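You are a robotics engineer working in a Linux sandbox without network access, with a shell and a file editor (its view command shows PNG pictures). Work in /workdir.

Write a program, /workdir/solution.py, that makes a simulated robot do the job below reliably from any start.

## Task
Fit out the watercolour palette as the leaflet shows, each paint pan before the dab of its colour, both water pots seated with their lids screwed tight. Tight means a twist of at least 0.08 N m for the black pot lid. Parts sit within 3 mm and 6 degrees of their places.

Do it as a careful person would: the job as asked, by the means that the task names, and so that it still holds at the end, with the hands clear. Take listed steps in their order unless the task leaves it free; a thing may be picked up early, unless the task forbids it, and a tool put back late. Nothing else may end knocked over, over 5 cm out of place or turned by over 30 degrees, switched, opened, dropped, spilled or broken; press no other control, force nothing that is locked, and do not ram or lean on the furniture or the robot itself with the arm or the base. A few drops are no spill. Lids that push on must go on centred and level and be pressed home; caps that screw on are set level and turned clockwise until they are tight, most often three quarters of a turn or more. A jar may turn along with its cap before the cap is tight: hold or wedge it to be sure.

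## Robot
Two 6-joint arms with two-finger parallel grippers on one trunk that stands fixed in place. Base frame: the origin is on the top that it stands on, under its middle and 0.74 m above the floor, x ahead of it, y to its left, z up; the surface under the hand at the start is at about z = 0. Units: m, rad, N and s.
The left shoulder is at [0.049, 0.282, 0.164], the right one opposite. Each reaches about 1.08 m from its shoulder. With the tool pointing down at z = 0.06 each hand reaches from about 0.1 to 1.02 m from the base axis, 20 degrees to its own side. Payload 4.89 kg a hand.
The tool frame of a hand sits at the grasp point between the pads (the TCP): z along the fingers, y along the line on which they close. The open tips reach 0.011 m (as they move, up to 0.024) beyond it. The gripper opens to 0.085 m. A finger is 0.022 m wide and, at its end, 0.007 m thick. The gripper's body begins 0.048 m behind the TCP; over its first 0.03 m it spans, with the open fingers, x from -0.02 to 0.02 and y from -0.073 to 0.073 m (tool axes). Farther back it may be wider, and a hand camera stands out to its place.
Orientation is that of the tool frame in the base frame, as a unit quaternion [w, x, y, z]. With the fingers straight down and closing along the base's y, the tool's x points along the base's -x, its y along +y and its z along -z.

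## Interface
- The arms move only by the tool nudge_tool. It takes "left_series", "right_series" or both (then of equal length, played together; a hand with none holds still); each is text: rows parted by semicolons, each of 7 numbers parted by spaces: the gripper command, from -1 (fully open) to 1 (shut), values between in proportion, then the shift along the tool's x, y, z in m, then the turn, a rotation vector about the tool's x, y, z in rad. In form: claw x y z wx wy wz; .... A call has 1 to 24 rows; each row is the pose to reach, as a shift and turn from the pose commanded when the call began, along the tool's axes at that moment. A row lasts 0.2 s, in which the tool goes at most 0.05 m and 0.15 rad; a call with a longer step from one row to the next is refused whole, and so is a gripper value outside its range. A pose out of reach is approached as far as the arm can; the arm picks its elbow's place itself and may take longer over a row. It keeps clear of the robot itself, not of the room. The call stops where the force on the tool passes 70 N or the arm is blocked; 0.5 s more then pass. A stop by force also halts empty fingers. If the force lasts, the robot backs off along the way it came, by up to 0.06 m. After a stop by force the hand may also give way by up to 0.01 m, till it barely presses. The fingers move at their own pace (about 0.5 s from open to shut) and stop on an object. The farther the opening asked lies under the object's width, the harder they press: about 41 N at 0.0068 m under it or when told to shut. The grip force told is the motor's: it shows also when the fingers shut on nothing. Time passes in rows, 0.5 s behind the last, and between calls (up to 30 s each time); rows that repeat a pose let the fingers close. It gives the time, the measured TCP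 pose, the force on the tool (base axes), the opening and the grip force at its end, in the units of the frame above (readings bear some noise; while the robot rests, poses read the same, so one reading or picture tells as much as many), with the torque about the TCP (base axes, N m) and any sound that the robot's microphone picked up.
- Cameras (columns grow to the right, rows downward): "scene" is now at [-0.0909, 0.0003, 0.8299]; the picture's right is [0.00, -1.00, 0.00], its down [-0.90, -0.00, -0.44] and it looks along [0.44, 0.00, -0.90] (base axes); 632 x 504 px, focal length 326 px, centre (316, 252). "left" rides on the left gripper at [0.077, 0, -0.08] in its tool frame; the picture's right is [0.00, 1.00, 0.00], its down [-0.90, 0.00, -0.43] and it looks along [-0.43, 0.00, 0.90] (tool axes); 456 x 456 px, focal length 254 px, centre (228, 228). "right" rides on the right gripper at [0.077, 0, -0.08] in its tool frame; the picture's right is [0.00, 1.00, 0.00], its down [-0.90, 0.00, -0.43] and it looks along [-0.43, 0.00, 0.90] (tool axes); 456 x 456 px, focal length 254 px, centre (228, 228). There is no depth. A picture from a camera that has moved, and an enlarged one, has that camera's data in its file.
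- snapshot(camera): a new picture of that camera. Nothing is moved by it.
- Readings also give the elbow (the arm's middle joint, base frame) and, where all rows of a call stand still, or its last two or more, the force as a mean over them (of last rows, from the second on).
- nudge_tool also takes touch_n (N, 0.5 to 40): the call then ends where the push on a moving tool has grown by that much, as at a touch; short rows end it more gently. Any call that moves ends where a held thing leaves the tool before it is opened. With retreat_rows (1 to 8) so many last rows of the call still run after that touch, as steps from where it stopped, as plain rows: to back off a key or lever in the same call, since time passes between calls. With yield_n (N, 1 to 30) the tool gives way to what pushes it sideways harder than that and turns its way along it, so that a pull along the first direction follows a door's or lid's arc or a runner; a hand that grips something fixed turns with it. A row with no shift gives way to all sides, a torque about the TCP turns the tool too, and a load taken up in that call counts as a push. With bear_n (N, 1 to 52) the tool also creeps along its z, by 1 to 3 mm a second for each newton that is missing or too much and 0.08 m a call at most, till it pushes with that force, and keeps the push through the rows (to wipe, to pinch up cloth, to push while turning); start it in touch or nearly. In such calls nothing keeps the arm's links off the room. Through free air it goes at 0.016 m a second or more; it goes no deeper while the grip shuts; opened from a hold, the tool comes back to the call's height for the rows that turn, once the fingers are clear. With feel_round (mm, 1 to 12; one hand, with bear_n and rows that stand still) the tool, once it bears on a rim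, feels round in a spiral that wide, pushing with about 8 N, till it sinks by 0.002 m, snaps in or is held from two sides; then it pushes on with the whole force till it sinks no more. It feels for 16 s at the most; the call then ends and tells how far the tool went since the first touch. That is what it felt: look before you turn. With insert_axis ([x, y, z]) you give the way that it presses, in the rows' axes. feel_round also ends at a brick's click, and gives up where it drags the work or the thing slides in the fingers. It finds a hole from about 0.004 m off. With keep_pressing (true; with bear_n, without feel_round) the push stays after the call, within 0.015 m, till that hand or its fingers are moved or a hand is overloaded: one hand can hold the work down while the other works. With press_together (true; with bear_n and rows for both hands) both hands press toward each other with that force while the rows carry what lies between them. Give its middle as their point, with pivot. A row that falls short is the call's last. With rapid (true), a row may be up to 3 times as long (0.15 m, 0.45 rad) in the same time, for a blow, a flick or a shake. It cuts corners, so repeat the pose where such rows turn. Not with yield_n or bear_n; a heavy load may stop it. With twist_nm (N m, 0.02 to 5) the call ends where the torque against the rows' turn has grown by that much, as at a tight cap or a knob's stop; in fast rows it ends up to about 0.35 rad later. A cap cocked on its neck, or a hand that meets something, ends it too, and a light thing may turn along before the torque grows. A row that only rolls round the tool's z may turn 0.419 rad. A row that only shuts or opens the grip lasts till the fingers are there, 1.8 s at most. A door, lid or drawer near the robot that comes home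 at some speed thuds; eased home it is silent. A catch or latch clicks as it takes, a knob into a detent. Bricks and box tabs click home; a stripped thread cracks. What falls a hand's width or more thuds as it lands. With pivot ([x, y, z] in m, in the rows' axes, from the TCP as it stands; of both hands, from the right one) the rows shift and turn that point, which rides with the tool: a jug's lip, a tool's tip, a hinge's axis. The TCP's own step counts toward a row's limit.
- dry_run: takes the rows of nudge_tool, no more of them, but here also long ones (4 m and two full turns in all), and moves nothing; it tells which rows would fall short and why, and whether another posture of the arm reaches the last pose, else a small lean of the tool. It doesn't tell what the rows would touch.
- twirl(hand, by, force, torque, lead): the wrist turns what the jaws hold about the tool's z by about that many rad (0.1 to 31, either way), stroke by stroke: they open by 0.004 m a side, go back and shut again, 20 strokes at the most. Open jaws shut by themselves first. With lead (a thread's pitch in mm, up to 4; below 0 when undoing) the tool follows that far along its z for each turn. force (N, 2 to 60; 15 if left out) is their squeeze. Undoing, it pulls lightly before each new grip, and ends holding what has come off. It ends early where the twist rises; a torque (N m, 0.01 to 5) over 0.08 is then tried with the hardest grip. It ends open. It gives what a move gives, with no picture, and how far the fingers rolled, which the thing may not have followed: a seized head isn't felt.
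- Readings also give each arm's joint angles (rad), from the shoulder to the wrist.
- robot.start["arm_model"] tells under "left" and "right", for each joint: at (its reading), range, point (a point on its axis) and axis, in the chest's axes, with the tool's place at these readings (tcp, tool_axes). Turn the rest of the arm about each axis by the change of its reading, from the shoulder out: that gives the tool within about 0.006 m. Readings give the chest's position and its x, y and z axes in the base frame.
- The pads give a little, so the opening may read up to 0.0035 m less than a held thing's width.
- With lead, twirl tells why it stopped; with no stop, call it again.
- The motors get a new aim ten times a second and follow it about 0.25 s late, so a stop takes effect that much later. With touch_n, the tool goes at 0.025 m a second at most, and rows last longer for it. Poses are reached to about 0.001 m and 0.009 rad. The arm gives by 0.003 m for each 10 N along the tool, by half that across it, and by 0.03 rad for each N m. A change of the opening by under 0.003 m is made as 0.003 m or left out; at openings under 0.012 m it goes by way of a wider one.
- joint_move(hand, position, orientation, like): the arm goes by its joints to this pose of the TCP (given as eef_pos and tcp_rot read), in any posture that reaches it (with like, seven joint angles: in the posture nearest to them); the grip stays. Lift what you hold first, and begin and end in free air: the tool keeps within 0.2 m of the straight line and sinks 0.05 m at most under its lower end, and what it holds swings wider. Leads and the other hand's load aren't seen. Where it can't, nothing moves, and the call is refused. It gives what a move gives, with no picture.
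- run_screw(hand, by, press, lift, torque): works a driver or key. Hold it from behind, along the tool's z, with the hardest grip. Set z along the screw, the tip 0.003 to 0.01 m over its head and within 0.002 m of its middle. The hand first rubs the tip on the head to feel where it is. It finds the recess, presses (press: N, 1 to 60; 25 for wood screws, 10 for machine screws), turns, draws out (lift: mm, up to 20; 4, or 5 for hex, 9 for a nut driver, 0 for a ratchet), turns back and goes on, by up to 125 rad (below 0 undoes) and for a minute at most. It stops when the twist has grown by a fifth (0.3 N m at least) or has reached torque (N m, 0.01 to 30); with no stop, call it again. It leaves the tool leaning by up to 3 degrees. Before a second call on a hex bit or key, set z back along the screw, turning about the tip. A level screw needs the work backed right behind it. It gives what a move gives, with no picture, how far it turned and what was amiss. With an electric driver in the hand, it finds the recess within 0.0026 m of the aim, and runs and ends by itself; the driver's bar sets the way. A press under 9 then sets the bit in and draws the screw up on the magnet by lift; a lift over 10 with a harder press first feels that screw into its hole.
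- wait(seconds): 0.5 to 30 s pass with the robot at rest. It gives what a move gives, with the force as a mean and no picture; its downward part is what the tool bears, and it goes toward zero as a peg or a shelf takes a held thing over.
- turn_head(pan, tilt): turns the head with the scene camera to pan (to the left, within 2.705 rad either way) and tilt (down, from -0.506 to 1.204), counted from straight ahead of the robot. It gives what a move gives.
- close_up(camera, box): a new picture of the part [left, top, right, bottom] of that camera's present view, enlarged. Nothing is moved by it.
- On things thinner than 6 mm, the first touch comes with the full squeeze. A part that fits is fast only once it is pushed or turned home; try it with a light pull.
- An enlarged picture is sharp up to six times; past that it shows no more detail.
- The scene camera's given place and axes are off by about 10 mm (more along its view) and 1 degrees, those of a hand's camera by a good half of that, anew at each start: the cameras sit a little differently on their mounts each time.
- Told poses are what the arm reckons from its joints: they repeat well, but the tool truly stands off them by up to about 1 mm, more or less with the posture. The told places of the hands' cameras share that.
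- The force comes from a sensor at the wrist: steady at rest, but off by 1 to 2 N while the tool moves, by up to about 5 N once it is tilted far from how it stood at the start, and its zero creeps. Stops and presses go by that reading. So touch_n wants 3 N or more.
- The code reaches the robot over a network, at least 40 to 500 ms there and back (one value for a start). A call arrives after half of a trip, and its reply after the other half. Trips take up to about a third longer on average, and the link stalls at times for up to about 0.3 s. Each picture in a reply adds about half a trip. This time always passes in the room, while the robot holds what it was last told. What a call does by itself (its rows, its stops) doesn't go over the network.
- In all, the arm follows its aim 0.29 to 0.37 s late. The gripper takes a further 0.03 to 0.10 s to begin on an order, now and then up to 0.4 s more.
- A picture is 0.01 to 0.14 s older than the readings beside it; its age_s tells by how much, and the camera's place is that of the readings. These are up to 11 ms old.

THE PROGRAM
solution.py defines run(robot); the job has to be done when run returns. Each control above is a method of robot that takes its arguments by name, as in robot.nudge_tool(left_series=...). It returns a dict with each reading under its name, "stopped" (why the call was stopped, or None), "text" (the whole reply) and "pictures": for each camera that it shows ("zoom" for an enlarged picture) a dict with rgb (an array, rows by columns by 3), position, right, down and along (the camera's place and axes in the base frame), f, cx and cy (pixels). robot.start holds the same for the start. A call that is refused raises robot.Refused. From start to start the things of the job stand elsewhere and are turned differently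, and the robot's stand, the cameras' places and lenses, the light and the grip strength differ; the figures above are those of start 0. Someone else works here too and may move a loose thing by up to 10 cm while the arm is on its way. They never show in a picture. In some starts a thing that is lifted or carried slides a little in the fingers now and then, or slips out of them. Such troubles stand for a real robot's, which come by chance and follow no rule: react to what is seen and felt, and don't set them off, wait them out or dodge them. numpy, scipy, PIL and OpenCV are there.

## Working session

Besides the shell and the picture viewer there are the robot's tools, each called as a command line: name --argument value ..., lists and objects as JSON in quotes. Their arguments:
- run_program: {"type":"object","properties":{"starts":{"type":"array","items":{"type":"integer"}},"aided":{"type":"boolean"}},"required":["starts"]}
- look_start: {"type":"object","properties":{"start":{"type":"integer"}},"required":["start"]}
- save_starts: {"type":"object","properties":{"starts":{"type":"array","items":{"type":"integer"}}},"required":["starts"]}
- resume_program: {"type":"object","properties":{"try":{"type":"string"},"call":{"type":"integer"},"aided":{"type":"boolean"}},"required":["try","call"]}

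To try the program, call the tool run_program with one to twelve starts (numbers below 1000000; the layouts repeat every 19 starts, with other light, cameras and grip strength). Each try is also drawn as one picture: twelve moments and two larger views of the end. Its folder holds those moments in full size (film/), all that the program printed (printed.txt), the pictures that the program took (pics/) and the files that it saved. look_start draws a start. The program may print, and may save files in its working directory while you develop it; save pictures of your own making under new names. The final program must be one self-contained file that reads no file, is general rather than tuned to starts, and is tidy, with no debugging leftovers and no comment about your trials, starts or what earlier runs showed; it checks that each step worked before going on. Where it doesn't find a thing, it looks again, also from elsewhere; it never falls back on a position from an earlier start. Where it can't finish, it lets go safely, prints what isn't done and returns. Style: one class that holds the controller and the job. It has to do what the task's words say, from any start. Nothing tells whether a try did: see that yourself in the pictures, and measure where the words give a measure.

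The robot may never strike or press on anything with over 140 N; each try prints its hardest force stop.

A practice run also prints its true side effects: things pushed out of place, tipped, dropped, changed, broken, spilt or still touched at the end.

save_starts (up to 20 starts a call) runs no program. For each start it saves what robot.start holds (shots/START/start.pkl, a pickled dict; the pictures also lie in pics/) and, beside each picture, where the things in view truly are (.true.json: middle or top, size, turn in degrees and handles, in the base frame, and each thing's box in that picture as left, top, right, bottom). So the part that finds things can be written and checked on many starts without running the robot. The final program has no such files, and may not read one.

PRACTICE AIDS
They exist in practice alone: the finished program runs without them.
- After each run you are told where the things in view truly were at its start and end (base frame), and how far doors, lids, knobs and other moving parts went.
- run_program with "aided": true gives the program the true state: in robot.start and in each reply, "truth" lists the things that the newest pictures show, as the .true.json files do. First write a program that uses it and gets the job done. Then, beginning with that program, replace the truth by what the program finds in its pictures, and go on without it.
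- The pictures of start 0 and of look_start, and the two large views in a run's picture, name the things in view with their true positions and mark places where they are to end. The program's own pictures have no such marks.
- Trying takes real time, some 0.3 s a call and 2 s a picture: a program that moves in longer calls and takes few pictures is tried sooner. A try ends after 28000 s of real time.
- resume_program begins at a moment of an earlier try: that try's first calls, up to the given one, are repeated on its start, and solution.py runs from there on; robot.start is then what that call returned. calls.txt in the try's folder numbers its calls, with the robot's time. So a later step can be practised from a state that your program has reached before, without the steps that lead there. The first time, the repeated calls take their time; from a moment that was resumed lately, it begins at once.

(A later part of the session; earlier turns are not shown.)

```bash
cd /workdir && cat src/30_setup.py src/40_detect.py
```

```text
    # ---------------------------------------------------------- finding the scene

    def clear_the_view(self):
        """Raises both hands over everything on the table and sets them aside."""
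        for hand in SIDE:
            start = self.aim[hand]
            raised = shifted(start, max(0, PARKING[2] - start[2, 3]) * Z)
            aside = frame(PARKING * (1, SIDE[hand], 1), DOWN)
            self.play(hand, self.glide(hand, start, raised) + self.glide(hand, raised, aside))
        self.reading.update(self.robot.turn_head(pan=0.0, tilt=1.1))

    def overview(self):
        whole = self.photo("scene")
        self.head_camera = whole.told
        return whole, self.photo("scene", grid([0.1, 0.6], [-0.5, 0.56], [0]))

    def find_palette(self, view):
        pose, score = self.find_flat("board", np.array([0.32, 0.03, PALETTE_TOP]), (0.2, 0.26), np.radians(range(0, 360, 4)), [view])
        both = [pose, pose @ frame(NONE, turn(np.pi * Z))]
        both = [self.fit(self.models["palette"], pose, [view], (0.008, 0.005, 0.003, 0.002), [1, 1, 0.02, 0.02, 0.02, 1]) for pose in both]
        scores = [self.agreement(self.models["palette"], pose, [view], 0.001) for pose in both]
        return both[np.argmax(scores)], max(scores)

    @staticmethod
    def levelled(pose, height):
        return frame((*pose[:2, 3], height), turn(np.arctan2(pose[1, 0], pose[0, 0]) * Z))

    def look_from(self, hand, eye, target, yaw=0.0):
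        """The tool pose that has the camera at the eye and the target clear of the fingers."""
        upright = turn(yaw * Z) @ DOWN
        rotation = turn(swing(upright @ unit(np.array([-0.17, 0, 1])), unit(target - eye))) @ upright
        return frame(eye - rotation @ inverse(self.mount[hand])[:3, 3], rotation)

    def sight_palette(self, view):
        """The palette's pose as one view of a hand's camera has it, and how well it fits."""
        model = self.models["palette"]
        guesses = [self.palette @ frame(NONE, turn(yaw * Z)) for yaw in span(0.06, 0.02)]
        best = self.search(model, guesses, grid(span(0.036, 0.003), span(0.036, 0.003), span(0.008, 0.008)), [view], 0.002)[0]
        poses = [self.fit(model, best @ frame(columns * PAN_PITCH * X), [view], (0.005, 0.004, 0.003, 0.002, 0.0015, 0.001),
                          [1, 1, 1, 0.03, 0.03, 1]) for columns in (-1, 0, 1)]
        scores = [self.agreement(model, pose, [view], 0.001) for pose in poses]
        return poses[np.argmax(scores)], max(scores)

    def calibrate(self, hand):
        """Finds how a hand's camera sits on its mount, from views of the palette. Returns these views."""
        middle, views, sightings = self.palette[:3, 3], [], []
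        for yaw, offset, height in ((-1.0, (0.0, 0.06), 0.24), (-0.3, (-0.03, -0.07), 0.16), (0.4, (0.03, 0.07), 0.17),
                                    (1.1, (0.0, -0.06), 0.24), (0.7, (0.0, 0.0), 0.28), (-0.6, (0.0, 0.0), 0.28)):
            rotation = turn(-SIDE[hand] * (yaw + 0.4) * Z) @ DOWN
            if len(views) < 4 and self.go(hand, frame(middle + rotation @ (-0.02 - offset[0], offset[1], -height), rotation), FULL_OPENING):
                self.settle(hand)
                view = self.hide_fingers(self.photo(hand))
                pose, score = self.sight_palette(view)
                if score > 0.8:
                    views.append(view)
                    sightings.append(inverse(view.pose) @ pose)
        if len(views) < 3:
            return []
        self.correction[hand], self.palette = self.solve_mount(views, sightings, 0.008, 0.012)
        for view, seen in zip(views, sightings):
            view.pose = self.palette @ inverse(seen)
        return views

    def solve_mount(self, views, sightings, shift_leeway, turn_leeway):
        """The camera's correction and the palette's pose that make all sightings of it agree."""
        corners = grid([-0.12, 0.12], [-0.09, 0.09], [0])

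        def unpack(values):
            return frame(values[:3], turn(values[3:6])), self.palette @ frame((*values[6:8], 0), turn(values[8] * Z))

        def misses(values):
            correction, palette = unpack(values)
            errors = [carry(view.told @ correction @ seen, corners) - carry(palette, corners) for view, seen in zip(views, sightings)]
            return np.r_[np.ravel(errors) / 0.0005, values[:3] / shift_leeway, values[3:6] / turn_leeway]

        return unpack(least_squares(misses, np.zeros(9), x_scale=1e-3, loss="soft_l1", f_scale=2).x)

    def find_furnishings(self):
        """Finds the palette with its dabs, the leaflet's stand and the two mats."""
        whole, view = self.overview()
        seen, score = self.find_palette(view)
        self.palette = self.levelled(seen, PALETTE_TOP)
        self.leaflet, _ = self.find_flat("leaflet", np.array([0.56, 0.04, 0]), (0.15, 0.25), span(0.5, 0.035), [whole])
        self.calibrate("right")
        self.make_slots(self.calibrate("left"))
        self.correction["scene"] = inverse(view.told) @ self.palette @ inverse(seen) @ view.pose
        for picture in (whole, view):
            picture.pose = picture.told @ self.correction["scene"]
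        self.leaflet = self.fit(self.models["leaflet"], self.leaflet, [whole], (0.025, 0.015, 0.008, 0.004), LEVEL)
        for hand, side in SIDE.items():
            middle = np.array([0.33, self.palette[1, 3] + side * 0.33, MAT_TOP])
            self.mats[hand], _ = self.find_flat("mat", middle, (0.1, 0.1), span(0.5, 0.035), [view])

    def make_slots(self, views):
        """Lists the places on the palette in the leaflet's order, each pan's with the colour of its dab."""
        def slot(name, kind, x, y, bottom, **details):
            place = frame((x, y, bottom + SIZE[kind][2] / 2))
            self.slots.append(SimpleNamespace(**{**dict(name=name, kind=kind, place=place, part=None, base=None, done=False), **details}))

        dab, strip = grid(span(0.006, 0.002), span(0.002, 0.001), [0]), grid([-0.0135, 0.0135], [-0.004, -0.003, 0.003, 0.004], [0])
        for number, (x, y) in enumerate(PAN_PLACES):
            tint = self.tint(views, self.palette @ frame((x, y + DAB_OFFSET, 0)), dab, strip)
            slot(f"paint pan {number + 1}", "pan", x, y, -SEAT_DEPTH["pan"], tint=tint)
        for number, (x, y) in enumerate(POT_PLACES):
            slot(f"water pot {number + 1}", "pot", x, y, -SEAT_DEPTH["pot"])
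        for pot in self.slots[-2:]:
            slot(f"lid of {pot.name}", "lid", *pot.place[:2, 3], POT_BODY - SEAT_DEPTH["pot"], base=pot)
        for colour, (x, y) in BRUSH_PLACES.items():
            slot(f"{colour} brush", "brush", x, y, -SEAT_DEPTH["brush"], colour=colour)
        for number, (x, y) in enumerate(DISH_PLACES):
            slot(f"mixing dish {number + 1}", "dish", x, y, -SEAT_DEPTH["dish"])

    def look_around(self, hand, target, radius, tiles):
        """Views of the surroundings of a point from three sides."""
        height, side, views = 0.15 + 1.15 * radius, SIDE[hand], []
        region = target + edge_oval(NONE, radius, 24)[:, :3]
        for ahead, aside in ((-0.1, -0.42), (0.4, -0.05), (0.05, 0.3), (0.35, -0.4), (0.35, 0.3), (0.0, -0.7), (0.6, 0.0)):
            eye = target + height * np.array([ahead, side * aside, 1])
            if len(views) < 3 and self.go(hand, self.look_from(hand, eye, target), FULL_OPENING):
                self.settle(hand)
                views.append(self.hide_fingers(self.photo(hand, region, tiles)))
        return views

    def survey_mat(self, hand, wanted):
        """Finds a mat more exactly, and the parts on and around it."""
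        views = self.look_around(hand, self.mats[hand][:3, 3], 0.215, 2)
        mat, _ = self.find_flat("mat", self.mats[hand][:3, 3], (0.05, 0.05), span(0.5, 0.035), views)
        for view in views:
            view.pose = mat @ inverse(self.fit(self.models["mat"], mat, [view], (0.003, 0.002, 0.0015, 0.001), LEVEL)) @ view.pose
        self.mats[hand] = mat
        found = self.find_parts(views, mat[:3, 3], 0.22, wanted, self.parts)
        self.parts += found
        self.cradles += [self.levelled(part.pose, MAT_TOP) for part in found if part.kind == "brush"]
    # ------------------------------------------------------------ finding the parts

    def busy_spots(self, views, middle, radius):
        """The places around a point where the views show edges that run more ways than one."""
        xs, ys = middle[0] + span(radius, 0.002), middle[1] + span(radius, 0.002)
        points = grid(xs, ys, [0.02]).reshape(len(xs), len(ys), 3)
        total, seen = 0, 0
        for view in views:
            scale = view.focal / np.linalg.norm(middle - view.pose[:3, 3])
            field = self.edge_field(view, 0.0002 * scale)
            field = np.dstack([field, np.maximum(np.linalg.norm(field, axis=2) - 0.1, 0)])
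            pixels = self.project(view, points)
            field = cv2.GaussianBlur(sample(cv2.GaussianBlur(field, (0, 0), 0.001 * scale), pixels), (0, 0), 6)
            clear = sample(view.clear, pixels)
            total, seen = total + clear * (field[..., 2] - 0.6 * np.linalg.norm(field[..., :2], axis=2)), seen + clear
        bustle = total / np.maximum(seen, 1)
        peaks = (bustle == cv2.dilate(bustle, np.ones((7, 7)))) & (bustle > 0.015)
        return points[peaks][np.argsort(-bustle[peaks])] * (1, 1, 0)

    @staticmethod
    def attitudes(kind, upright):
        """Rotations that a part may be found in: upright, or else leaning, on its side or overturned."""
        def spins(degrees, step):
            return [turn(angle * Z) for angle in np.radians(np.arange(0, degrees, step))]

        if kind == "brush":
            return spins(360, 5) if upright else [spin @ turn(tilt * Y) for spin in spins(360, 6) for tilt in (-0.15, 0.15)]
        own = {"pan": spins(180, 15), "pot": spins(90, 15)}.get(kind, [np.eye(3)])
        if upright:
            return own
        leaning = [turn(0.42 * spin[:, 0]) @ other for spin in spins(360, 45) for other in own]
        lying = [spin @ turn(np.pi / 2 * axis) for spin in spins(360, 15) for axis in ((X, Y) if kind == "pan" else (X,))]
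        return leaning + lying + [turn(np.pi * X) @ other for other in own]

    def colour_at(self, view, points, normal):
        """The median colour of points on a face, or None where the view doesn't show it."""
        pixels = self.project(view, points)[None]
        seen = sample(view.clear, pixels)[0] > 0.99
        if seen.sum() < 0.3 * len(points) or unit(view.pose[:3, 3] - points.mean(0)) @ normal < 0.2:
            return None
        return np.median(sample(view.image, pixels)[0][seen], axis=0) + 2

    def tint(self, views, pose, paint, white):
        """A paint's colour against the white beside it, from the view with the least sheen."""
        pairs = [[self.colour_at(view, carry(pose, points), pose[:3, 2]) for points in (paint, white)] for view in views]
        tints = [colour / reference for colour, reference in pairs if colour is not None and reference is not None]
        return min(tints, key=np.sum, default=None)

    def pan_tint(self, pose, views):
        rim = edge_rectangle(0.0075 * Z, SIZE["pan"][:2] - 0.001, 0.002)[:, :3]
        return self.tint(views, pose, grid(span(0.006, 0.002), span(0.01, 0.002), [0.007]), rim)

    def paint_side_up(self, pose, views):
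        """A pan's pose or that pose turned over, whichever has its top where the paint is."""
        both = [pose, pose @ frame(NONE, turn(np.pi * Y))]
        tints = [self.pan_tint(pose, views) for pose in both]
        return both[np.argmin([0.85 if tint is None else tint.min() for tint in tints])]

    def hue(self, pose, views):
        """The shares of red, green and blue in the middle of a part, and its brightness against its surroundings."""
        colours, shades = [], []
        for view in views:
            ray = unit(view.pose[:3, 3] - pose[:3, 3])
            colour = self.colour_at(view, carry(pose, grid(span(0.012, 0.002), span(0.002, 0.002), span(0.002, 0.002))), ray)
            around = self.colour_at(view, pose[:3, 3] + edge_oval(NONE, 0.035, 24)[:, :3], ray)
            if colour is not None and around is not None:
                colours.append(colour / colour.sum())
                shades.append(colour.sum() / around.sum())
        return (np.mean(colours, axis=0), min(shades)) if colours else (np.full(3, np.nan), np.nan)

    def judged(self, kind, pose, views):
        """A sighting: how much speaks for a part at a pose, and its colour where that matters."""
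        support = self.support(self.models[kind], pose, views, 0.0008)
        (red, green, blue), shade = self.hue(pose, views)
        sighting = SimpleNamespace(kind=kind, pose=pose, tint=None, colour=None, hue=(red, green, blue, shade),
                                   agreement=support.sum() / max(len(support), 25),
                                   evidence=(support - 0.45).sum() / len(self.models[kind]) / len(views))
        if kind == "pan":
            sighting.tint = self.pan_tint(pose, views)
        if kind == "brush":
            sighting.colour = "red" if red > blue else "blue"
        looks_right = {"pan": sighting.tint is None or sighting.tint.min() < 0.85,
                       "brush": max(red, blue) > 0.42 and green < 0.33 and min(red, blue) < 0.27,
                       "pot": max(red, green, blue) < 0.41,
                       "dish": max(red, green, blue) < 0.43 and shade > 0.75,
                       "lid": max(red, green, blue) < 0.43 and shade < 0.85}
        if not looks_right[kind]:
            sighting.evidence = min(sighting.evidence, 0)
        if kind != "pan" and kind != "brush" and pose[2, 2] < -0.5:
            sighting.evidence *= 0.85
        return sighting

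    def best_guess(self, kind, spot, upright, views, ground):
        """The best sighting of a part that rests near a spot."""
        model, outline, reach = self.models[kind], self.outline(kind), 0.036 if kind == "brush" else 0.018
        cells = self.cells(spot + grid(span(0.024, 0.006), span(0.024, 0.006), [0]))
        levels = [level for level in (0, MAT_TOP, PALETTE_TOP) if np.isclose(ground[cells[:, 0], cells[:, 1]], level, atol=0.002).any()]
        if kind == "brush":
            levels += [level + REST_FLOOR for level in levels]
        shifts = grid(span(reach, 0.003), span(reach, 0.003), levels or [0])
        poses = [frame(spot - (outline @ rotation[2]).min() * Z, rotation) for rotation in self.attitudes(kind, upright)]
        poses = self.search(model[::2], poses, shifts, views, 0.0012)[:2 if upright else 6]
        if kind == "brush":
            poses += [poses[0] @ frame(way * X, turn(np.pi * Z)) for way in (-0.038, -0.02, -0.008)]
        leeway = [0.005, 0.005, 0.002, 0.1, 0.1, 0.2]
        poses = [self.fit(model, pose, views, (0.003, 0.002), leeway) for pose in poses]
        if kind == "pan":
            poses = [self.paint_side_up(pose, views) for pose in poses]
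        poses = [self.fit(model, pose, views, (0.0015, 0.001), leeway) for pose in poses]
        return max((self.judged(kind, pose, views) for pose in poses), key=lambda sighting: sighting.evidence)

    @staticmethod
    def distance_to(part, point):
        """How far a point lies from a part's core, seen from above."""
        core = max(SIZE[part.kind][0] - SIZE[part.kind][1], 0) / 2
        offset = (point - part.pose[:3, 3]) * (1, 1, 0)
        return np.linalg.norm((offset - part.pose[:3, 0] * np.clip(offset @ part.pose[:3, 0], -core, core))[:2])

    def overlap(self, first, second):
        room = 0.4 * (SIZE[first.kind][:2].min() + SIZE[second.kind][:2].min())
        return min(self.distance_to(first, second.pose[:3, 3]), self.distance_to(second, first.pose[:3, 3])) < room

    def find_parts(self, views, middle, radius, wanted, known):
        """Sightings of parts around a point, but for the known ones. Wanted counts them by kind."""
        ground, found, doubtful = self.height_map([]), [], []

        def missing():
            return [kind for kind, count in wanted.items() if sum(part.kind == kind for part in found) < count]

        def accept(sighting):
            if sighting.kind in missing() and not any(self.overlap(sighting, part) for part in known + found):
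                found.append(sighting)

        for upright, tries in ((True, 40), (False, 24)):
            rest = self.without(views, known + found)
            for spot, kind in itertools.product(self.busy_spots(rest, middle, radius)[:tries], wanted):
                if kind in missing() and all(self.distance_to(part, spot) > 0.5 * SIZE[part.kind][1] for part in known + found):
                    sighting = self.best_guess(kind, spot, upright, rest, ground)
                    if sighting.agreement > 0.8 and sighting.evidence > (0.22 if upright else 0.16):
                        accept(sighting)
                    elif sighting.evidence > 0.11:
                        doubtful.append(sighting)
        for sighting in sorted(doubtful, key=lambda sighting: -sighting.evidence):
            accept(sighting)
        return found
```

```bash
cd /workdir && cat src/50_plan.py src/60_handle.py dev/dbg.py dev/rec.py dev/x1.py dev/off.py dev/v.py
```

```text
    # ----------------------------------------------------------------- planning

    def possible_grips(self, kind):
        """Ways to hold a part, in sets of equal width: tool poses in the part's frame, and their flaws."""
        half = SIZE[kind] / 2
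        if kind == "pan":
            axes, core = [(Y, 0), (X, 0.4), (Z, 0.8)], grid(*(span(0.9 * extent, 0.0015) for extent in half))
        elif kind == "pot":
            axes, core = [(Y, 0), (X, 0)], grid(span(0.01, 0.002), span(0.01, 0.002), np.arange(-0.016, 0.007, 0.0015))
        elif kind == "brush":
            axes, core = [(turn(roll * X) @ Y, 0) for roll in span(0.5, 0.25)], grid(span(0.008, 0.002), [0], span(0.004, 0.001))
        else:
            axes, core = [(turn(yaw * Z) @ Y, 0) for yaw in np.radians(range(0, 180, 15))], grid([0], [0], span(half[2], 0.0005))
            axes += [(Z, 1.0)] if kind == "lid" else []
        sets = {}
        for (axis, flaw), way in itertools.product(axes, (1, -1)):
            width = 2 * half[1] if kind in ("lid", "dish", "brush") and axis[2] < 0.9 else 2 * half @ axis
            first = unit(np.cross(np.cross(Z, axis), axis)) if axis[2] < 0.9 else X
            for pitch in np.radians(range(-50, 51, 10) if kind == "brush" else range(-180, 180, 10)):
                approach = turn(pitch * axis) @ first
                rotation = np.c_[np.cross(way * axis, approach), way * axis, approach]
                local = core @ rotation
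                for aside, depth in itertools.product((0, -0.005, 0.005), GRIP_DEPTHS[kind]):
                    cover = np.mean((np.abs(local[:, 0] - aside) < 0.0095) & (local[:, 2] < depth))
                    if cover > 0.3:
                        grip = frame(rotation @ (aside, 0, depth - self.tip_length(width)), rotation)
                        sets.setdefault(round(width, 4), []).append((grip, flaw + 2 * (1 - cover) + 20 * abs(aside)))
        return [SimpleNamespace(width=width, poses=np.array([grip for grip, _ in grips]), flaws=np.array([flaw for _, flaw in grips]))
                for width, grips in sets.items()]

    def surroundings(self, parts):
        """Height maps widened by the margins that the fingers and the hand need, and by ampler ones."""
        heights = self.height_map(parts)
        return [self.widened(heights, margin) for margin in (0.002, 0.004, 0.010)]

    def hardship(self, hand, tools, width, surroundings):
        """For each tool pose, how awkward it is to hold something of a width there; infinite where it can't be done."""
        tight, medium, ample = surroundings
        cost = np.full(len(tools), np.inf)
        lean = np.arccos(np.clip(-tools[:, 2, 2], -1, 1))
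        raised = tools.copy()
        raised[:, 2, 3] += HOVER
        index = np.flatnonzero((lean < 1.2) & self.posture(hand, tools).fine & self.posture(hand, raised).fine)
        fingers, body = (np.vstack(points) for points in zip(self.hand_points(width), self.hand_points(width + GRIP_PLAY)))
        for heights, points, least in ((tight, fingers, 0.0012), (medium, body, 0.003)):
            index = index[self.headroom(heights, tools[index], points) > least]
        cost[index] = (lean[index] ** 2 + 0.02 * self.posture(hand, tools[index]).roll ** 2
                       + 0.6 * (self.headroom(medium, tools[index], fingers) < 0.0012)
                       + 0.5 * (self.headroom(ample, tools[index], body) < 0.008))
        return cost

    def shunned(self, hand, tools):
        """Which of the tool poses resemble one that the arm has failed to get to."""
        like = np.zeros(len(tools), bool)
        for other, pose in self.failures:
            if other == hand:
                near = np.linalg.norm(tools[:, :3, 3] - pose[:3, 3], axis=1) < 0.02
                like |= near & ((tools[:, :3, :3] * pose[:3, :3]).sum((1, 2)) > 1 + 2 * np.cos(0.2))
        return like

    def takings(self, hand, kind, pose, surroundings):
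        """The grips by which a hand can take a part at a pose, with their costs."""
        sets = []
        for grips in self.grips[kind]:
            tools = pose @ grips.poses
            costs = grips.flaws + 0.5 * self.hardship(hand, tools, grips.width, surroundings)
            usable = np.isfinite(costs) & ~self.shunned(hand, tools)
            sets.append(SimpleNamespace(width=grips.width, poses=grips.poses[usable], costs=costs[usable]))
        return sets

    def best_move(self, hand, takings, goals, surroundings, most_lean, centred=False):
        """The best way to bring a part to one of the goals without changing the grip, or None."""
        best = None
        for grips, goal in itertools.product(takings, goals):
            tools = goal @ grips.poses
            index = np.flatnonzero((-tools[:, 2, 2] > np.cos(most_lean)) & (grips.costs < (best.cost if best else np.inf)))
            if centred:
                index = index[np.abs(grips.poses[index, :2, 3]).max(1, initial=0) < 0.001]
            index = index[~self.shunned(hand, tools[index])]
            costs = grips.costs[index] + self.hardship(hand, tools[index], grips.width, surroundings)
            if costs.min(initial=np.inf) < (best.cost if best else np.inf):
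                best = SimpleNamespace(hand=hand, goal=goal, grip=grips.poses[index[costs.argmin()]], width=grips.width,
                                       cost=costs.min(), slot=None)
        return best

    def place_of(self, slot):
        """The pose that a part has when it sits in a slot."""
        return self.palette @ slot.place

    def goals_of(self, slot):
        count = {"pan": 2, "pot": 4, "brush": 1}.get(slot.kind, 12)
        return [self.place_of(slot) @ frame(NONE, turn(2 * np.pi * k / count * Z)) for k in range(count)]

    def free_spots(self, part, near):
        """A few level places off the palette with room around them, the best first."""
        heights = self.height_map(self.others(part))
        room = 0.5 * np.linalg.norm(SIZE[part.kind][:2]) + 0.008
        level = self.widened(heights, room) + self.widened(-heights, room) < 0.001
        free = cv2.distanceTransform((heights < MAT_TOP + 0.001).astype(np.uint8), cv2.DIST_L2, 3) * MAP_CELL
        spots = grid(np.arange(0.2, 0.55, 0.01), span(0.6, 0.01), [0])
        rows, columns = self.cells(spots).T
        spots[:, 2] = heights[rows, columns]
        reach = np.min([np.linalg.norm((spots - ARM_BASE * (1, side, 1))[:, :2], axis=1) for side in SIDE.values()], axis=0)
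        merit = np.minimum(free[rows, columns], 0.08) - 0.1 * np.linalg.norm(spots - near, axis=1) - np.maximum(0.3 - reach, 0)
        merit[~level[rows, columns] | (spots[:, 2] > MAT_TOP + 0.001)] = -np.inf
        chosen = []
        while len(chosen) < 4 and np.isfinite(merit.max()):
            chosen.append(spots[merit.argmax()])
            merit[np.linalg.norm(spots - chosen[-1], axis=1) < 0.07] = -np.inf
        return chosen

    def stages(self, kind, spot, tilts):
        """Poses in which a part can be set down at a spot, at any yaw and with the given tilts."""
        rotations = [turn(yaw * Z) @ turn(tilt) for yaw in np.radians(range(0, 360, 30)) for tilt in tilts]
        return [frame(spot - (self.outline(kind) @ rotation[2]).min() * Z, rotation) for rotation in rotations]

    def plan(self, part, slot):
        """The next move that brings a part nearer its slot: into it, or to where it can be taken better."""
        around, hands = self.surroundings(self.others(part)), self.hands_for(part)
        at_slot = self.surroundings(self.others(part, slot.base and slot.base.part))

        def into_slot(hand, takings):
            most_lean = {"lid": 0.01, "brush": 0.7}.get(part.kind, 0.37)
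            return self.best_move(hand, takings, self.goals_of(slot), at_slot, most_lean, centred=part.kind == "lid")

        for hand in hands:
            takings = self.takings(hand, part.kind, part.pose, around)
            move = into_slot(hand, takings)
            if move:
                move.slot = slot
                return move
            for tilts, spot in itertools.product(STAGE_TILTS, self.free_spots(part, part.pose[:3, 3])):
                moves = [self.best_move(hand, takings, [stage], around, 1.15) for stage in self.stages(part.kind, spot, tilts)]
                for move in sorted(filter(None, moves), key=lambda move: move.cost):
                    if np.any(tilts) or any(into_slot(other, self.takings(other, part.kind, move.goal, around)) for other in hands):
                        return move
        return None

    def hands_for(self, part):
        """Both hands, the one whose job the part is first."""
        first = "left" if part.kind == "pan" else "right"
        return [first, OTHER[first]]

    # ----------------------------------------------------------------- handling

    @staticmethod
    def straight(start, end, step=0.04):
        """Rows along a short straight way, the last one repeated."""
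        turning = turn_vector(end[:3, :3] @ start[:3, :3].T)
        count = int(max(np.linalg.norm((end - start)[:3, 3]) / step, np.linalg.norm(turning) / 0.12)) + 1
        shares = np.r_[np.arange(1, count + 1) / count, 1]
        return [frame(start[:3, 3] + share * (end - start)[:3, 3], turn(share * turning) @ start[:3, :3]) for share in shares]

    def slide(self, hand, goal, step=0.04, **options):
        return self.play(hand, self.straight(self.aim[hand], goal, step), **options)

    def set_fingers(self, hand, opening):
        self.play(hand, [self.aim[hand]] * 2, opening)

    def holds(self, hand, width):
        return width - 0.005 < self.reading[f"{hand}_gripper_width"] < width + 0.002

    def close_view(self, hand, kind, pose, margin):
        """An enlarged picture of a part and a margin around it."""
        return self.hide_fingers(self.photo(hand, carry(pose, grid([-1, 1], [-1, 1], [-1, 1]) * (SIZE[kind] / 2 + margin))))

    def look_again(self, hand, part, reach=0.012):
        """Checks from close by that a part is about where it was, and notes where exactly."""
        self.settle(hand)
        views, model = [self.close_view(hand, part.kind, part.pose, reach)], self.models[part.kind]
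        leeway = [0.005, 0.005, 0.001, 0.03, 0.03, 0.2]
        guesses = [frame(part.pose[:3, 3], turn(yaw * Z) @ part.pose[:3, :3]) for yaw in span(0.3, 0.1)]
        guesses = self.search(model[::2], guesses, grid(span(reach, 0.0015), span(reach, 0.0015), [0]), views, 0.001)
        poses = [self.fit(model, pose, views, (0.002, 0.0015, 0.001, 0.0006), leeway) for pose in [part.pose] + guesses[:2]]
        best = max((self.judged(part.kind, pose, views) for pose in poses), key=lambda sighting: sighting.evidence)
        self.debug("again", views[0], [(part.kind, best.pose)], f"ev {best.evidence:.2f} ag {best.agreement:.2f} d {(best.pose - part.pose)[:3, 3] * 1000} r {turn_vector(best.pose[:3, :3] @ part.pose[:3, :3].T)} tint {best.tint}")
        if best.agreement < 0.6 or best.evidence < 0.08:
            return False
        part.pose = best.pose
        if best.tint is not None:
            part.tint = best.tint
        return True

    def pick(self, part, move):
        hand, tool = move.hand, part.pose @ move.grip
        up = unit(Z - tool[:3, 1] * tool[2, 1])
        if not self.go(hand, shifted(tool, (HOVER + 0.008) * up), move.width + GRIP_PLAY):
            self.failures.append((hand, tool))
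            return False
        if not self.look_again(hand, part):
            return False
        tool = part.pose @ move.grip
        self.slide(hand, shifted(tool, 0.03 * up))
        stopped = self.slide(hand, tool, 0.005, touch_n=4)
        self.debug("down", None, None, f"{stopped} {(self.measured(hand) - tool)[:3, 3] * 1000} F {self.reading[hand + '_force']}")
        self.set_fingers(hand, max(move.width - 0.012, 0))
        self.debug("shut", None, None, f"w {self.reading[hand + '_gripper_width']} {self.reading[hand + '_grip_force']} F {self.reading[hand + '_force']} {(self.measured(hand) - tool)[:3, 3] * 1000}")
        self.load = SimpleNamespace(part=part, grip=move.grip, width=move.width)
        self.slide(hand, shifted(self.aim[hand], 0.025 * Z), 0.013)
        return self.holds(hand, move.width)

    def look_in_hand(self, hand):
        """Measures how the held part sits between the fingers."""
        load, kind = self.load, self.load.part.kind
        expected = self.aim[hand] @ inverse(load.grip)
        view = self.photo(hand, carry(expected, grid([-1, 1], [-1, 1], [-1, 1]) * (SIZE[kind] / 2 + 0.008)))
        view.opening = load.width + 0.004
        views, model, axes = [self.hide_fingers(view)], self.models[kind], view.tool[:3, :3]
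        expected = view.tool @ inverse(load.grip)
        guesses = [frame(expected[:3, 3], turn(pitch * axes[:, 1]) @ expected[:3, :3]) for pitch in span(0.4, 0.08)]
        guesses = self.search(model[::2], guesses, grid(span(0.008, 0.001), [0], span(0.008, 0.001)) @ axes.T, views, 0.0007)
        leeway = [0.003, 0.001, 0.003, 0.02, 0.1, 0.02]
        poses = [self.fit(model, pose, views, (0.0015, 0.001, 0.0006, 0.0004), leeway, axes) for pose in [expected] + guesses[:2]]
        scores = [self.agreement(model, pose, views, 0.0004) for pose in poses]
        pose = poses[np.argmax(np.add(scores, (0.02, 0, 0)))]
        self.debug("held", view, [(kind, pose)], f"ag {np.array(scores)} d {(pose - expected)[:3, 3] @ axes * 1000} r {turn_vector(pose[:3, :3] @ expected[:3, :3].T) @ axes}")
        load.grip = inverse(pose) @ view.tool
        return max(scores) > 0.5

    def look_at_palette(self, hand):
        """Measures the palette's pose from where the hand stands."""
        covering = self.others(self.load and self.load.part)
        view = self.photo(hand)
        if self.load:
            covering.append(SimpleNamespace(kind=self.load.part.kind, pose=view.tool @ inverse(self.load.grip)))
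        views = self.without([self.hide_fingers(view)], covering)
        pose = self.fit(self.models["pockets"], self.palette, views, (0.003, 0.002, 0.0015, 0.001, 0.0007), [1, 1, 0.003, 0.004, 0.004, 1])
        score = self.agreement(self.models["pockets"], pose, views, 0.0007)
        self.debug("palette", view, [("pockets", pose)], f"ag {score:.2f} d {(pose - self.palette)[:3, 3] * 1000} r {turn_vector(pose[:3, :3] @ self.palette[:3, :3].T)}")
        return pose

    def put(self, part, move):
        hand, load = move.hand, self.load
        height = HOVER * (0.5 if part.kind == "pan" else 0.6) + (0.012 if part.kind == "lid" else 0)
        self.go(hand, shifted(move.goal @ load.grip, height * Z))
        self.settle(hand)
        self.look_in_hand(hand)
        goal = move.goal
        if move.slot:
            goal = self.look_at_palette(hand) @ inverse(self.palette) @ goal
        tool = goal @ load.grip
        self.slide(hand, shifted(tool, height * Z))
        self.experiment(hand, part, tool, move)
        self.set_fingers(hand, move.width + GRIP_PLAY)
        part.pose, self.load = goal, None
        self.slide(hand, shifted(self.aim[hand], (HOVER + 0.008) * Z), 0.015)
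        self.look_again(hand, part)

    # ---- dev
    _n = 0
    def debug(self, tag, view, items, text):
        print(f"DBG {self.reading['t']:.0f} #{len(self.robot.log)} {tag} {text}")
        if view is not None:
            PaletteJob._n += 1
            im = np.clip(view.image, 0, 255).astype(np.uint8)
            self.robot.views.append(dict(tag=tag, call=len(self.robot.log), items=items, **{k: v for k, v in vars(view).items() if k not in ('image', 'fields', 'clear')}, rgb=cv2.imencode('.png', im)[1], clear=cv2.imencode('.png', view.clear.astype(np.uint8))[1]))


# ---- dev recorder
import pickle as _pickle, time as _time
class _Rec:
    def __init__(s, robot):
        s._r = robot; s.start = robot.start; s.Refused = robot.Refused; s.log = []; s.views = []
    def __getattr__(s, name):
        def call(**kw):
            t0 = _time.time()
            try:
                r = getattr(s._r, name)(**kw)
            except s.Refused as e:
                s.log.append((name, kw, 'REFUSED ' + str(e))); print('DBG refused', name, e); raise
            q = dict(r)
            if 'pictures' in q: q['pictures'] = {k: {a: b for a, b in v.items() if a != 'rgb'} for k, v in q['pictures'].items()}
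            s.log.append((name, kw, q))
            return r
        return call
    def save(s, **extra):
        _pickle.dump(dict(start=s.start, log=s.log, dbg=s.views, **extra), open('rec.pkl', 'wb'))
def _experiment(self, hand, part, tool, move):
    F = lambda: np.array(self.reading[hand + '_force'])
    off = lambda: (self.measured(hand) - tool)[:3, 3] * 1000
    f0 = F()
    stopped = self.slide(hand, shifted(tool, -0.004 * Z), 0.004, touch_n=4)
    print('DBG touch', part.kind, stopped, off(), F() - f0)
    if part.kind == 'lid':
        for k in range(3):
            r = self.robot.twirl(hand=hand, by=3.0, force=20, torque=0.15, lead=3); self.reading.update(r)
            print('DBG twirl', r['text'].split('\nt:')[0][:400], '|', r['stopped'], off(), [ (k,v) for k,v in r.items() if k not in self.robot.start and k!='truth'])
            if r['stopped']: break
        self.aim[hand] = self.measured(hand)
        return
    for k in range(3):
        self.play(hand, [shifted(self.aim[hand], -0.0015 * Z)] * 3)
        print('DBG press', off(), F() - f0)
    self.play(hand, [shifted(self.aim[hand], 0.0045 * Z)] * 3)
    print('DBG eased', off(), F() - f0)
    self.play(hand, [shifted(self.aim[hand], 0.002 * Z)] * 3)
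    print('DBG pulled', off(), F() - f0)
    self.play(hand, [shifted(self.aim[hand], -0.002 * Z)] * 3)
PaletteJob.experiment = _experiment
def run(robot):
    np.set_printoptions(suppress=True, precision=3, linewidth=200)
    rec = _Rec(robot); job = PaletteJob(rec); out = {}
    try:
        job.clear_the_view(); job.find_furnishings()
        job.survey_mat('left', {'pan': 12})
        job.survey_mat('right', dict(pot=2, lid=2, dish=2, brush=2))
        print('DBG found', len(job.parts), job.reading['t'])
        for k in (12, 14, 16, 18, 0, 1):
            slot = job.slots[k]
            c = [p for p in job.parts if p.kind == slot.kind and not any(s.part is p for s in job.slots)]
            if slot.kind == 'pan': c = sorted([p for p in c if p.tint is not None], key=lambda p: np.linalg.norm(p.tint - slot.tint))
            if slot.kind == 'brush': c = [p for p in c if p.colour == slot.colour]
            part = slot.part = c[0]
            for attempt in range(3):
                t0 = _time.time(); move = job.plan(part, slot)
                print('DBG plan', slot.name, move and (move.hand, round(move.cost, 2), move.slot is not None, move.width, move.grip[:3, 3], move.grip[:3, 2]), round(_time.time() - t0, 1))
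                if not move: break
                if job.pick(part, move):
                    job.put(part, move)
                    if move.slot: break
                else: job.load = None
        job.park('left'); job.park('right')
    finally:
        rec.save(mats=job.mats, palette=job.palette, leaflet=job.leaflet, correction=job.correction)
"""offline helpers: build the class from src, load recorded runs"""
import glob, json, pickle, os, sys, time
import numpy as np, cv2
from PIL import Image
np.set_printoptions(suppress=True, precision=4, linewidth=200)
_src = ''.join(open(f).read() for f in sorted(glob.glob('/workdir/src/*.py')))
open('/tmp/sol_off.py','w').write(_src)
exec(compile(_src, '/tmp/sol_off.py', 'exec'), globals())
class Fake:
    class Refused(Exception): pass
    def __init__(s, start): s.start = start
def load(run):
    d = pickle.load(open(f'{run}/rec.pkl','rb'))
    job = PaletteJob(Fake(d['start']))
    return d, job
def pic(path):
    j = json.load(open(path.replace('.png','.json')))
    j['rgb'] = np.array(Image.open(path).convert('RGB'))
    return j
def draw(job, view, items, scale=1):
    im = np.clip(view.image,0,255).astype(np.uint8).copy()
    if scale != 1: im = cv2.resize(im, None, fx=scale, fy=scale, interpolation=cv2.INTER_CUBIC)
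    for model, pose, col in items:
        e, px, al = job.edges_in_sight(view, posed(model, pose))
        for p in px: cv2.circle(im, tuple(((p+0.5)*scale-0.5).round().astype(int).tolist()), 1, col, -1)
    return im
def show(im, path='/tmp/v.png'):
    Image.fromarray(im).save(path)
RUNS = {s: (glob.glob(f'/workdir/runs/010_start{s}') or glob.glob(f'/workdir/runs/009_start{s}') or glob.glob(f'/workdir/runs/008_start{s}'))[0] for s in range(19)}
def truth_of(d):
    out = []
    for r in [d['start']] + [r for _,_,r in d['log'] if isinstance(r, dict)]:
        for t in r.get('truth', []):
            if ('board' in t['name'] or 'leaflet' in t['name']): continue
            if not any(o['name']==t['name'] and np.linalg.norm(np.subtract(o['centre'], t['centre']))<0.01 for o in out): out.append(t)
    return out
def survey(s):
    d, job = load(RUNS[s])
    job.palette, job.mats, job.leaflet, job.correction = d['palette'], d['mats'], d['leaflet'], d['correction']
    views = {}
    for hand in SIDE:
        views[hand] = []
        for v in d['views'][hand]:
            v = dict(v); im = cv2.imdecode(v.pop('rgb'), 1).astype(np.float32)
            n = im.shape[0]//2
            def jj(a, b, ax):
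                g = np.median((a.take(-3, ax)+1)/(b.take(2, ax)+1)); m=(1+g)/2
                return np.concatenate([a/m, b*g/m], ax).astype(np.float32)
            im = jj(jj(im[:n,:n], im[:n,n:], 1), jj(im[n:,:n], im[n:,n:], 1), 0)
            view = SimpleNamespace(**v, image=im, fields={}, clear=np.ones(im.shape[:2], np.float32))
            views[hand].append(job.hide_fingers(view))
    return job, views, truth_of(d)
def dbg_views(run):
    d, job = load(run); out=[]
    for v in d['dbg']:
        v = dict(v); im = cv2.imdecode(v.pop('rgb'), 1).astype(np.float32); cl = cv2.imdecode(v.pop('clear'), 0).astype(np.float32)
        out.append(SimpleNamespace(**v, image=im, clear=cl, fields={}))
    for k in ('mats','palette','leaflet','correction'): setattr(job, k, d.get(k))
    return d, job, out
def sheet(ims, cols, size=456):
    ims=[cv2.resize(im,(size,size),interpolation=cv2.INTER_AREA) for im in ims]
    while len(ims)%cols: ims.append(ims[0]*0)
    show(np.vstack([np.hstack(ims[i:i+cols]) for i in range(0,len(ims),cols)]))
# usage: v.py run cols size [call numbers or tags]
exec(open('/workdir/dev/off.py').read())
d, job, vs = dbg_views(sys.argv[1]); sel=sys.argv[4:]
ims=[]
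for v in vs:
    if not sel or str(v.call) in sel or v.tag in sel:
        im = draw(job, v, [(job.models[k][::2], p, (0,255,0)) for k,p in v.items or []])
        im[(v.clear<0.5)&((np.indices(v.clear.shape).sum(0)%8)==0)] = (255,0,255)
        cv2.putText(im, f'{v.call} {v.tag}', (5,20), 0, 0.7, (255,255,0), 2); ims.append(im)
sheet(ims, int(sys.argv[2]), int(sys.argv[3]))
```

```bash
cd /workdir && ls runs/011_start4 runs/011_start0 && cat runs/011_start0/printed.txt | cut -c1-260 | head -120; grep -n "twirl" runs/011_start0/calls.txt | cut -c1-200; ls runs/011_start0/film
```

```text
runs/011_start0:
calls.txt
film
film.png
pics
printed.txt
rec.pkl
solution.py

runs/011_start4:
calls.txt
film
film.png
pics
printed.txt
rec.pkl
solution.py
DBG found 20 81.7
DBG plan water pot 1 ('right', np.float64(0.99), True, np.float64(0.036), array([0.   , 0.   , 0.015]), array([ 0.,  0., -1.])) 0.0
DBG 92 #88 again ev 0.31 ag 0.85 d [-0.264  0.268 -0.659] r [-0.007 -0.002 -0.002] tint None
DBG 96 #90 down None [-0.589 -0.012 -0.131] F [-0.1, 0.3, 0.6]
DBG 98 #91 shut w 0.036 41.1 F [-0.3, 0.0, 1.0] [-0.589 -0.012  0.069]
DBG 104 #96 held ag [0.631 0.626 0.547] d [-0.159 -0.571  0.189] r [ 0.004  0.002 -0.002]
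DBG 104 #97 palette ag 0.78 d [ 0.731 -0.217  0.001] r [-0.001 -0.001  0.001]
DBG touch pot stopped in row 9 (right hand): the force on the tool changed by as much as was asked; the commanded pose now lies on the row's line, as far along as the tool got [-0.077 -0.016 -0.82 ] [0.2 0.2 0.9]
DBG press [ 0.023 -0.016 -0.92 ] [-0.3  0.   3.3]
DBG press [ 0.123  0.084 -0.92 ] [-1.3 -0.9  8.8]
DBG press [ 0.323  0.184 -1.02 ] [-1.9 -2.1 12.5]
DBG eased [ 0.323  0.084 -0.82 ] [0.  0.  0.8]
DBG pulled [0.323 0.084 1.28 ] [ 0.1  0.1 -0.3]
DBG 120 #109 again ev 0.26 ag 0.79 d [ 0.647  0.166 -0.503] r [ 0.001 -0.009  0.001] tint None
DBG plan lid of water pot 1 ('right', np.float64(0.52), True, np.float64(0.037), array([0.  , 0.  , 0.02]), array([ 0.,  0., -1.])) 0.1
DBG 124 #113 again ev 0.31 ag 0.90 d [-0.382  0.401  0.997] r [ 0.005 -0.023  0.432] tint None
DBG 128 #115 down None [-0.074 -0.308  0.233] F [-0.2, 0.6, 0.7]
DBG 130 #116 shut w 0.0371 41.0 F [0.4, 0.8, 0.6] [-0.174 -0.408  0.233]
DBG 135 #121 held ag [0.832 0.748 0.829] d [-0.113 -0.67   0.636] r [ 0.004  0.011 -0.   ]
DBG 135 #122 palette ag 0.82 d [ 1.271 -0.261 -1.653] r [-0.006  0.001  0.002]
DBG touch lid stopped in row 10 (right hand): the force on the tool changed by as much as was asked; the commanded pose now lies on the row's line, as far along as the tool got [0.    0.133 6.252] [-0.1  0.7  1.1]
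DBG twirl t: 156.4
left_eef_pos: [0.4797, 0.3697, 0.34]
left_tcp_rot: [0.0, -0.001, 1.0, -0.002]
left_force: [-0.5, 0.0, -0.1]
left_mean force: [-0.28, 0.11, -0.28]
left_ft_torque: [-0.03, -0.05, -0.02]
left_gripper_width: 0.0853
left_grip_force: 0.1
left_joint angles: [-0.206, -0.216, 0.0, 1.78, 1.564, 1.567, -0.204]
left_elbow: [-0.0281, 0.3951, 0.579]
right_eef_pos: [0.1918, -0.1057, 0.0688]
right_tcp_ro | None [-0.7    0.233  5.252] [('left_mean force', [-0.28, 0.11, -0.28]), ('right_mean force', [-0.14, 0.39, 0.0]), ('fingers rolled', 3.002), ('strokes', 3)]
DBG twirl t: 173.7
left_eef_pos: [0.4797, 0.3697, 0.34]
left_tcp_rot: [0.0, -0.001, 1.0, -0.002]
left_force: [-0.3, 0.0, -0.5]
left_mean force: [-0.31, 0.21, -0.42]
left_ft_torque: [-0.02, -0.02, -0.02]
left_gripper_width: 0.0853
left_grip_force: 0.0
left_joint angles: [-0.206, -0.216, 0.0, 1.78, 1.564, 1.567, -0.204]
left_elbow: [-0.0281, 0.3951, 0.579]
right_eef_pos: [0.1922, -0.1059, 0.0684]
right_tcp_ro | None [-0.3    0.033  4.852] [('left_mean force', [-0.31, 0.21, -0.42]), ('right_mean force', [0.11, 0.57, 0.06]), ('fingers rolled', 3.002), ('strokes', 3)]
DBG twirl t: 197.8
left_eef_pos: [0.4797, 0.3697, 0.34]
left_tcp_rot: [0.0, -0.001, 1.0, -0.002]
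left_force: [-0.1, 0.4, -0.4]
left_mean force: [-0.26, 0.34, -0.45]
left_ft_torque: [-0.09, 0.0, -0.03]
left_gripper_width: 0.0853
left_grip_force: 0.0
left_joint angles: [-0.206, -0.216, 0.0, 1.78, 1.564, 1.567, -0.204]
left_elbow: [-0.0281, 0.3951, 0.579]
right_eef_pos: [0.1925, -0.1063, 0.0683]
right_tcp_rot: | None [ 0.    -0.367  4.752] [('left_mean force', [-0.26, 0.34, -0.45]), ('right_mean force', [-0.2, 0.45, -0.28]), ('fingers rolled', 3.002), ('strokes', 3)]
DBG 202 #131 again ev 0.27 ag 0.85 d [-0.24  -0.118  1.689] r [ 0.001 -0.018  0.125] tint None
DBG plan red brush ('right', np.float64(0.05), True, np.float64(0.012), array([0.   , 0.   , 0.018]), array([ 0.,  0., -1.])) 0.0
DBG 208 #135 again ev 0.43 ag 0.98 d [-0.45   0.582 -0.299] r [-0.007 -0.     0.003] tint None
DBG 212 #137 down None [-0.415  0.041 -0.611] F [0.0, 0.6, 1.4]
DBG 213 #138 shut w 0.0116 40.9 F [0.3, 0.3, 1.4] [-0.515  0.041 -0.711]
DBG 220 #143 held ag [0.857 0.632 0.628] d [-1.16  -0.77   0.114] r [ 0.    -0.004 -0.005]
DBG 220 #144 palette ag 0.77 d [ 1.221 -0.218  0.063] r [-0.002 -0.001  0.002]
DBG touch brush stopped in row 8 (right hand): the force on the tool changed by as much as was asked; the commanded pose now lies on the row's line, as far along as the tool got [ 0.202  0.122 -1.406] [0.  0.1 0.9]
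DBG press [ 0.202  0.122 -1.506] [ 0.3 -0.2  3.1]
DBG press [ 0.402  0.222 -1.706] [-0.2 -0.7  7.7]
DBG press [ 0.502  0.222 -1.806] [-0.8 -1.5 10.3]
DBG eased [ 0.402  0.122 -1.506] [0.2 0.  1.4]
DBG pulled [0.202 0.022 0.394] [ 0.3  0.2 -0.2]
DBG 237 #156 again ev 0.42 ag 0.97 d [ 0.249 -0.029 -0.459] r [-0.001  0.005 -0.001] tint None
DBG plan mixing dish 1 ('right', np.float64(0.65), True, np.float64(0.05), array([0.   , 0.   , 0.018]), array([ 0.,  0., -1.])) 0.2
DBG 242 #160 again ev 0.25 ag 0.77 d [-0.627  0.219 -0.046] r [0.008 0.004 0.268] tint None
DBG 246 #162 down None [ 0.407 -0.342  0.005] F [-0.4, 0.5, 0.2]
DBG 248 #163 shut w 0.0496 40.8 F [0.2, 0.4, 1.5] [ 0.407 -0.242  0.405]
DBG 255 #168 held ag [0.606 0.606 0.503] d [ 1.002 -0.692 -0.356] r [ 0.01   0.008 -0.   ]
DBG 255 #169 palette ag 0.81 d [ 1.299 -0.25  -0.328] r [-0.001 -0.     0.002]
DBG touch dish stopped in row 8 (right hand): the force on the tool changed by as much as was asked; the commanded pose now lies on the row's line, as far along as the tool got [0.001 0.049 2.257] [ 0.2 -0.3  0. ]
DBG press [ 0.101 -0.151  1.257] [ 0.1 -0.4 -0.4]
DBG press [ 0.001 -0.151  0.457] [ 0.  -0.3  0.6]
DBG press [ 0.101 -0.051  0.357] [-0.1 -0.8  5.1]
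DBG eased [-0.099 -0.151  2.657] [-0.1 -0.3 -0.3]
DBG pulled [-0.199  0.049  4.457] [ 0.2 -0.1 -0.2]
DBG 271 #181 again ev 0.34 ag 0.87 d [0.224 0.104 0.046] r [-0.002  0.006  0.001] tint None
DBG plan paint pan 1 ('left', np.float64(0.91), True, np.float64(0.032), array([0.   , 0.   , 0.023]), array([ 0.,  0., -1.])) 0.0
DBG 279 #187 again ev 0.36 ag 0.94 d [ 0.462  1.276 -0.947] r [0.    0.005 0.001] tint [1.199 1.04  0.261]
DBG 283 #189 down None [-0.239 -0.924 -0.277] F [0.1, 0.5, 0.2]
DBG 284 #190 shut w 0.0319 40.9 F [0.0, 0.5, 0.3] [-0.239 -0.924 -0.177]
DBG 291 #195 held ag [0.85  0.847 0.569] d [-0.98  -0.339 -0.398] r [-0.006 -0.008  0.001]
DBG 291 #196 palette ag 0.90 d [0.44  0.337 0.335] r [-0.002  0.001  0.001]
DBG touch pan stopped in row 8 (left hand): the force on the tool changed by as much as was asked; the commanded pose now lies on the row's line, as far along as the tool got [ 0.393 -0.623  1.631] [ 0.   0.7 -0.5]
DBG press [ 0.793 -0.623  0.531] [-0.1  0.1  0.1]
DBG press [ 0.693 -0.623 -0.369] [ 0.  -0.2  0.2]
DBG press [ 0.693 -0.923 -1.269] [-0.7  0.2  3.4]
DBG eased [ 0.493 -0.623  2.031] [0.1 0.1 0. ]
DBG pulled [ 0.593 -0.723  4.031] [ 0.2 -0.3 -0.2]
DBG 307 #208 again ev 0.32 ag 0.89 d [-0.188 -0.057 -0.596] r [ 0.     0.011 -0.002] tint [1.041 0.885 0.181]
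DBG plan paint pan 2 ('left', np.float64(0.91), True, np.float64(0.032), array([0.   , 0.   , 0.023]), array([ 0.,  0., -1.])) 0.0
DBG 311 #212 again ev 0.37 ag 0.95 d [ 0.713  0.502 -0.729] r [-0.009  0.006 -0.002] tint [0.994 0.503 0.16 ]
DBG 315 #214 down None [ 0.579 -0.46   0.102] F [-0.5, 0.2, -0.3]
DBG 316 #215 shut w 0.0319 40.4 F [-0.5, 0.3, 0.0] [ 0.579 -0.46   0.202]
DBG 322 #220 held ag [0.858 0.864 0.762] d [-0.088 -0.3    0.521] r [-0.005 -0.017  0.001]
DBG 322 #221 palette ag 0.88 d [ 0.411  0.531 -0.01 ] r [-0.002  0.001  0.001]
DBG touch pan stopped in row 8 (left hand): the force on the tool changed by as much as was asked; the commanded pose now lies on the row's line, as far along as the tool got [ 0.622 -0.669 -0.518] [0.8 0.  1.1]
DBG press [ 0.722 -0.669 -0.618] [0.3 0.3 2.8]
DBG press [ 0.922 -0.869 -0.718] [-0.6  1.   7.2]
DBG press [ 0.922 -0.969 -0.718] [-1.4  1.2  9.9]
DBG eased [ 0.922 -0.869 -0.518] [0.2 0.5 1. ]
DBG pulled [ 1.022 -0.869  1.482] [ 0.4  0.5 -0.6]
DBG 339 #233 again ev 0.39 ag 0.98 d [ 0.129 -0.156 -0.453] r [-0.001  0.002 -0.01 ] tint [0.993 0.504 0.192]
125:125 156.4 s twirl
126:126 173.7 s twirl
127:127 197.8 s twirl
00_0s.png
01_14s.png
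02_37s.png
03_54s.png
04_73s.png
05_96s.png
06_123s.png
07_156s.png
08_208s.png
09_246s.png
10_306s.png
11_344s.png
```

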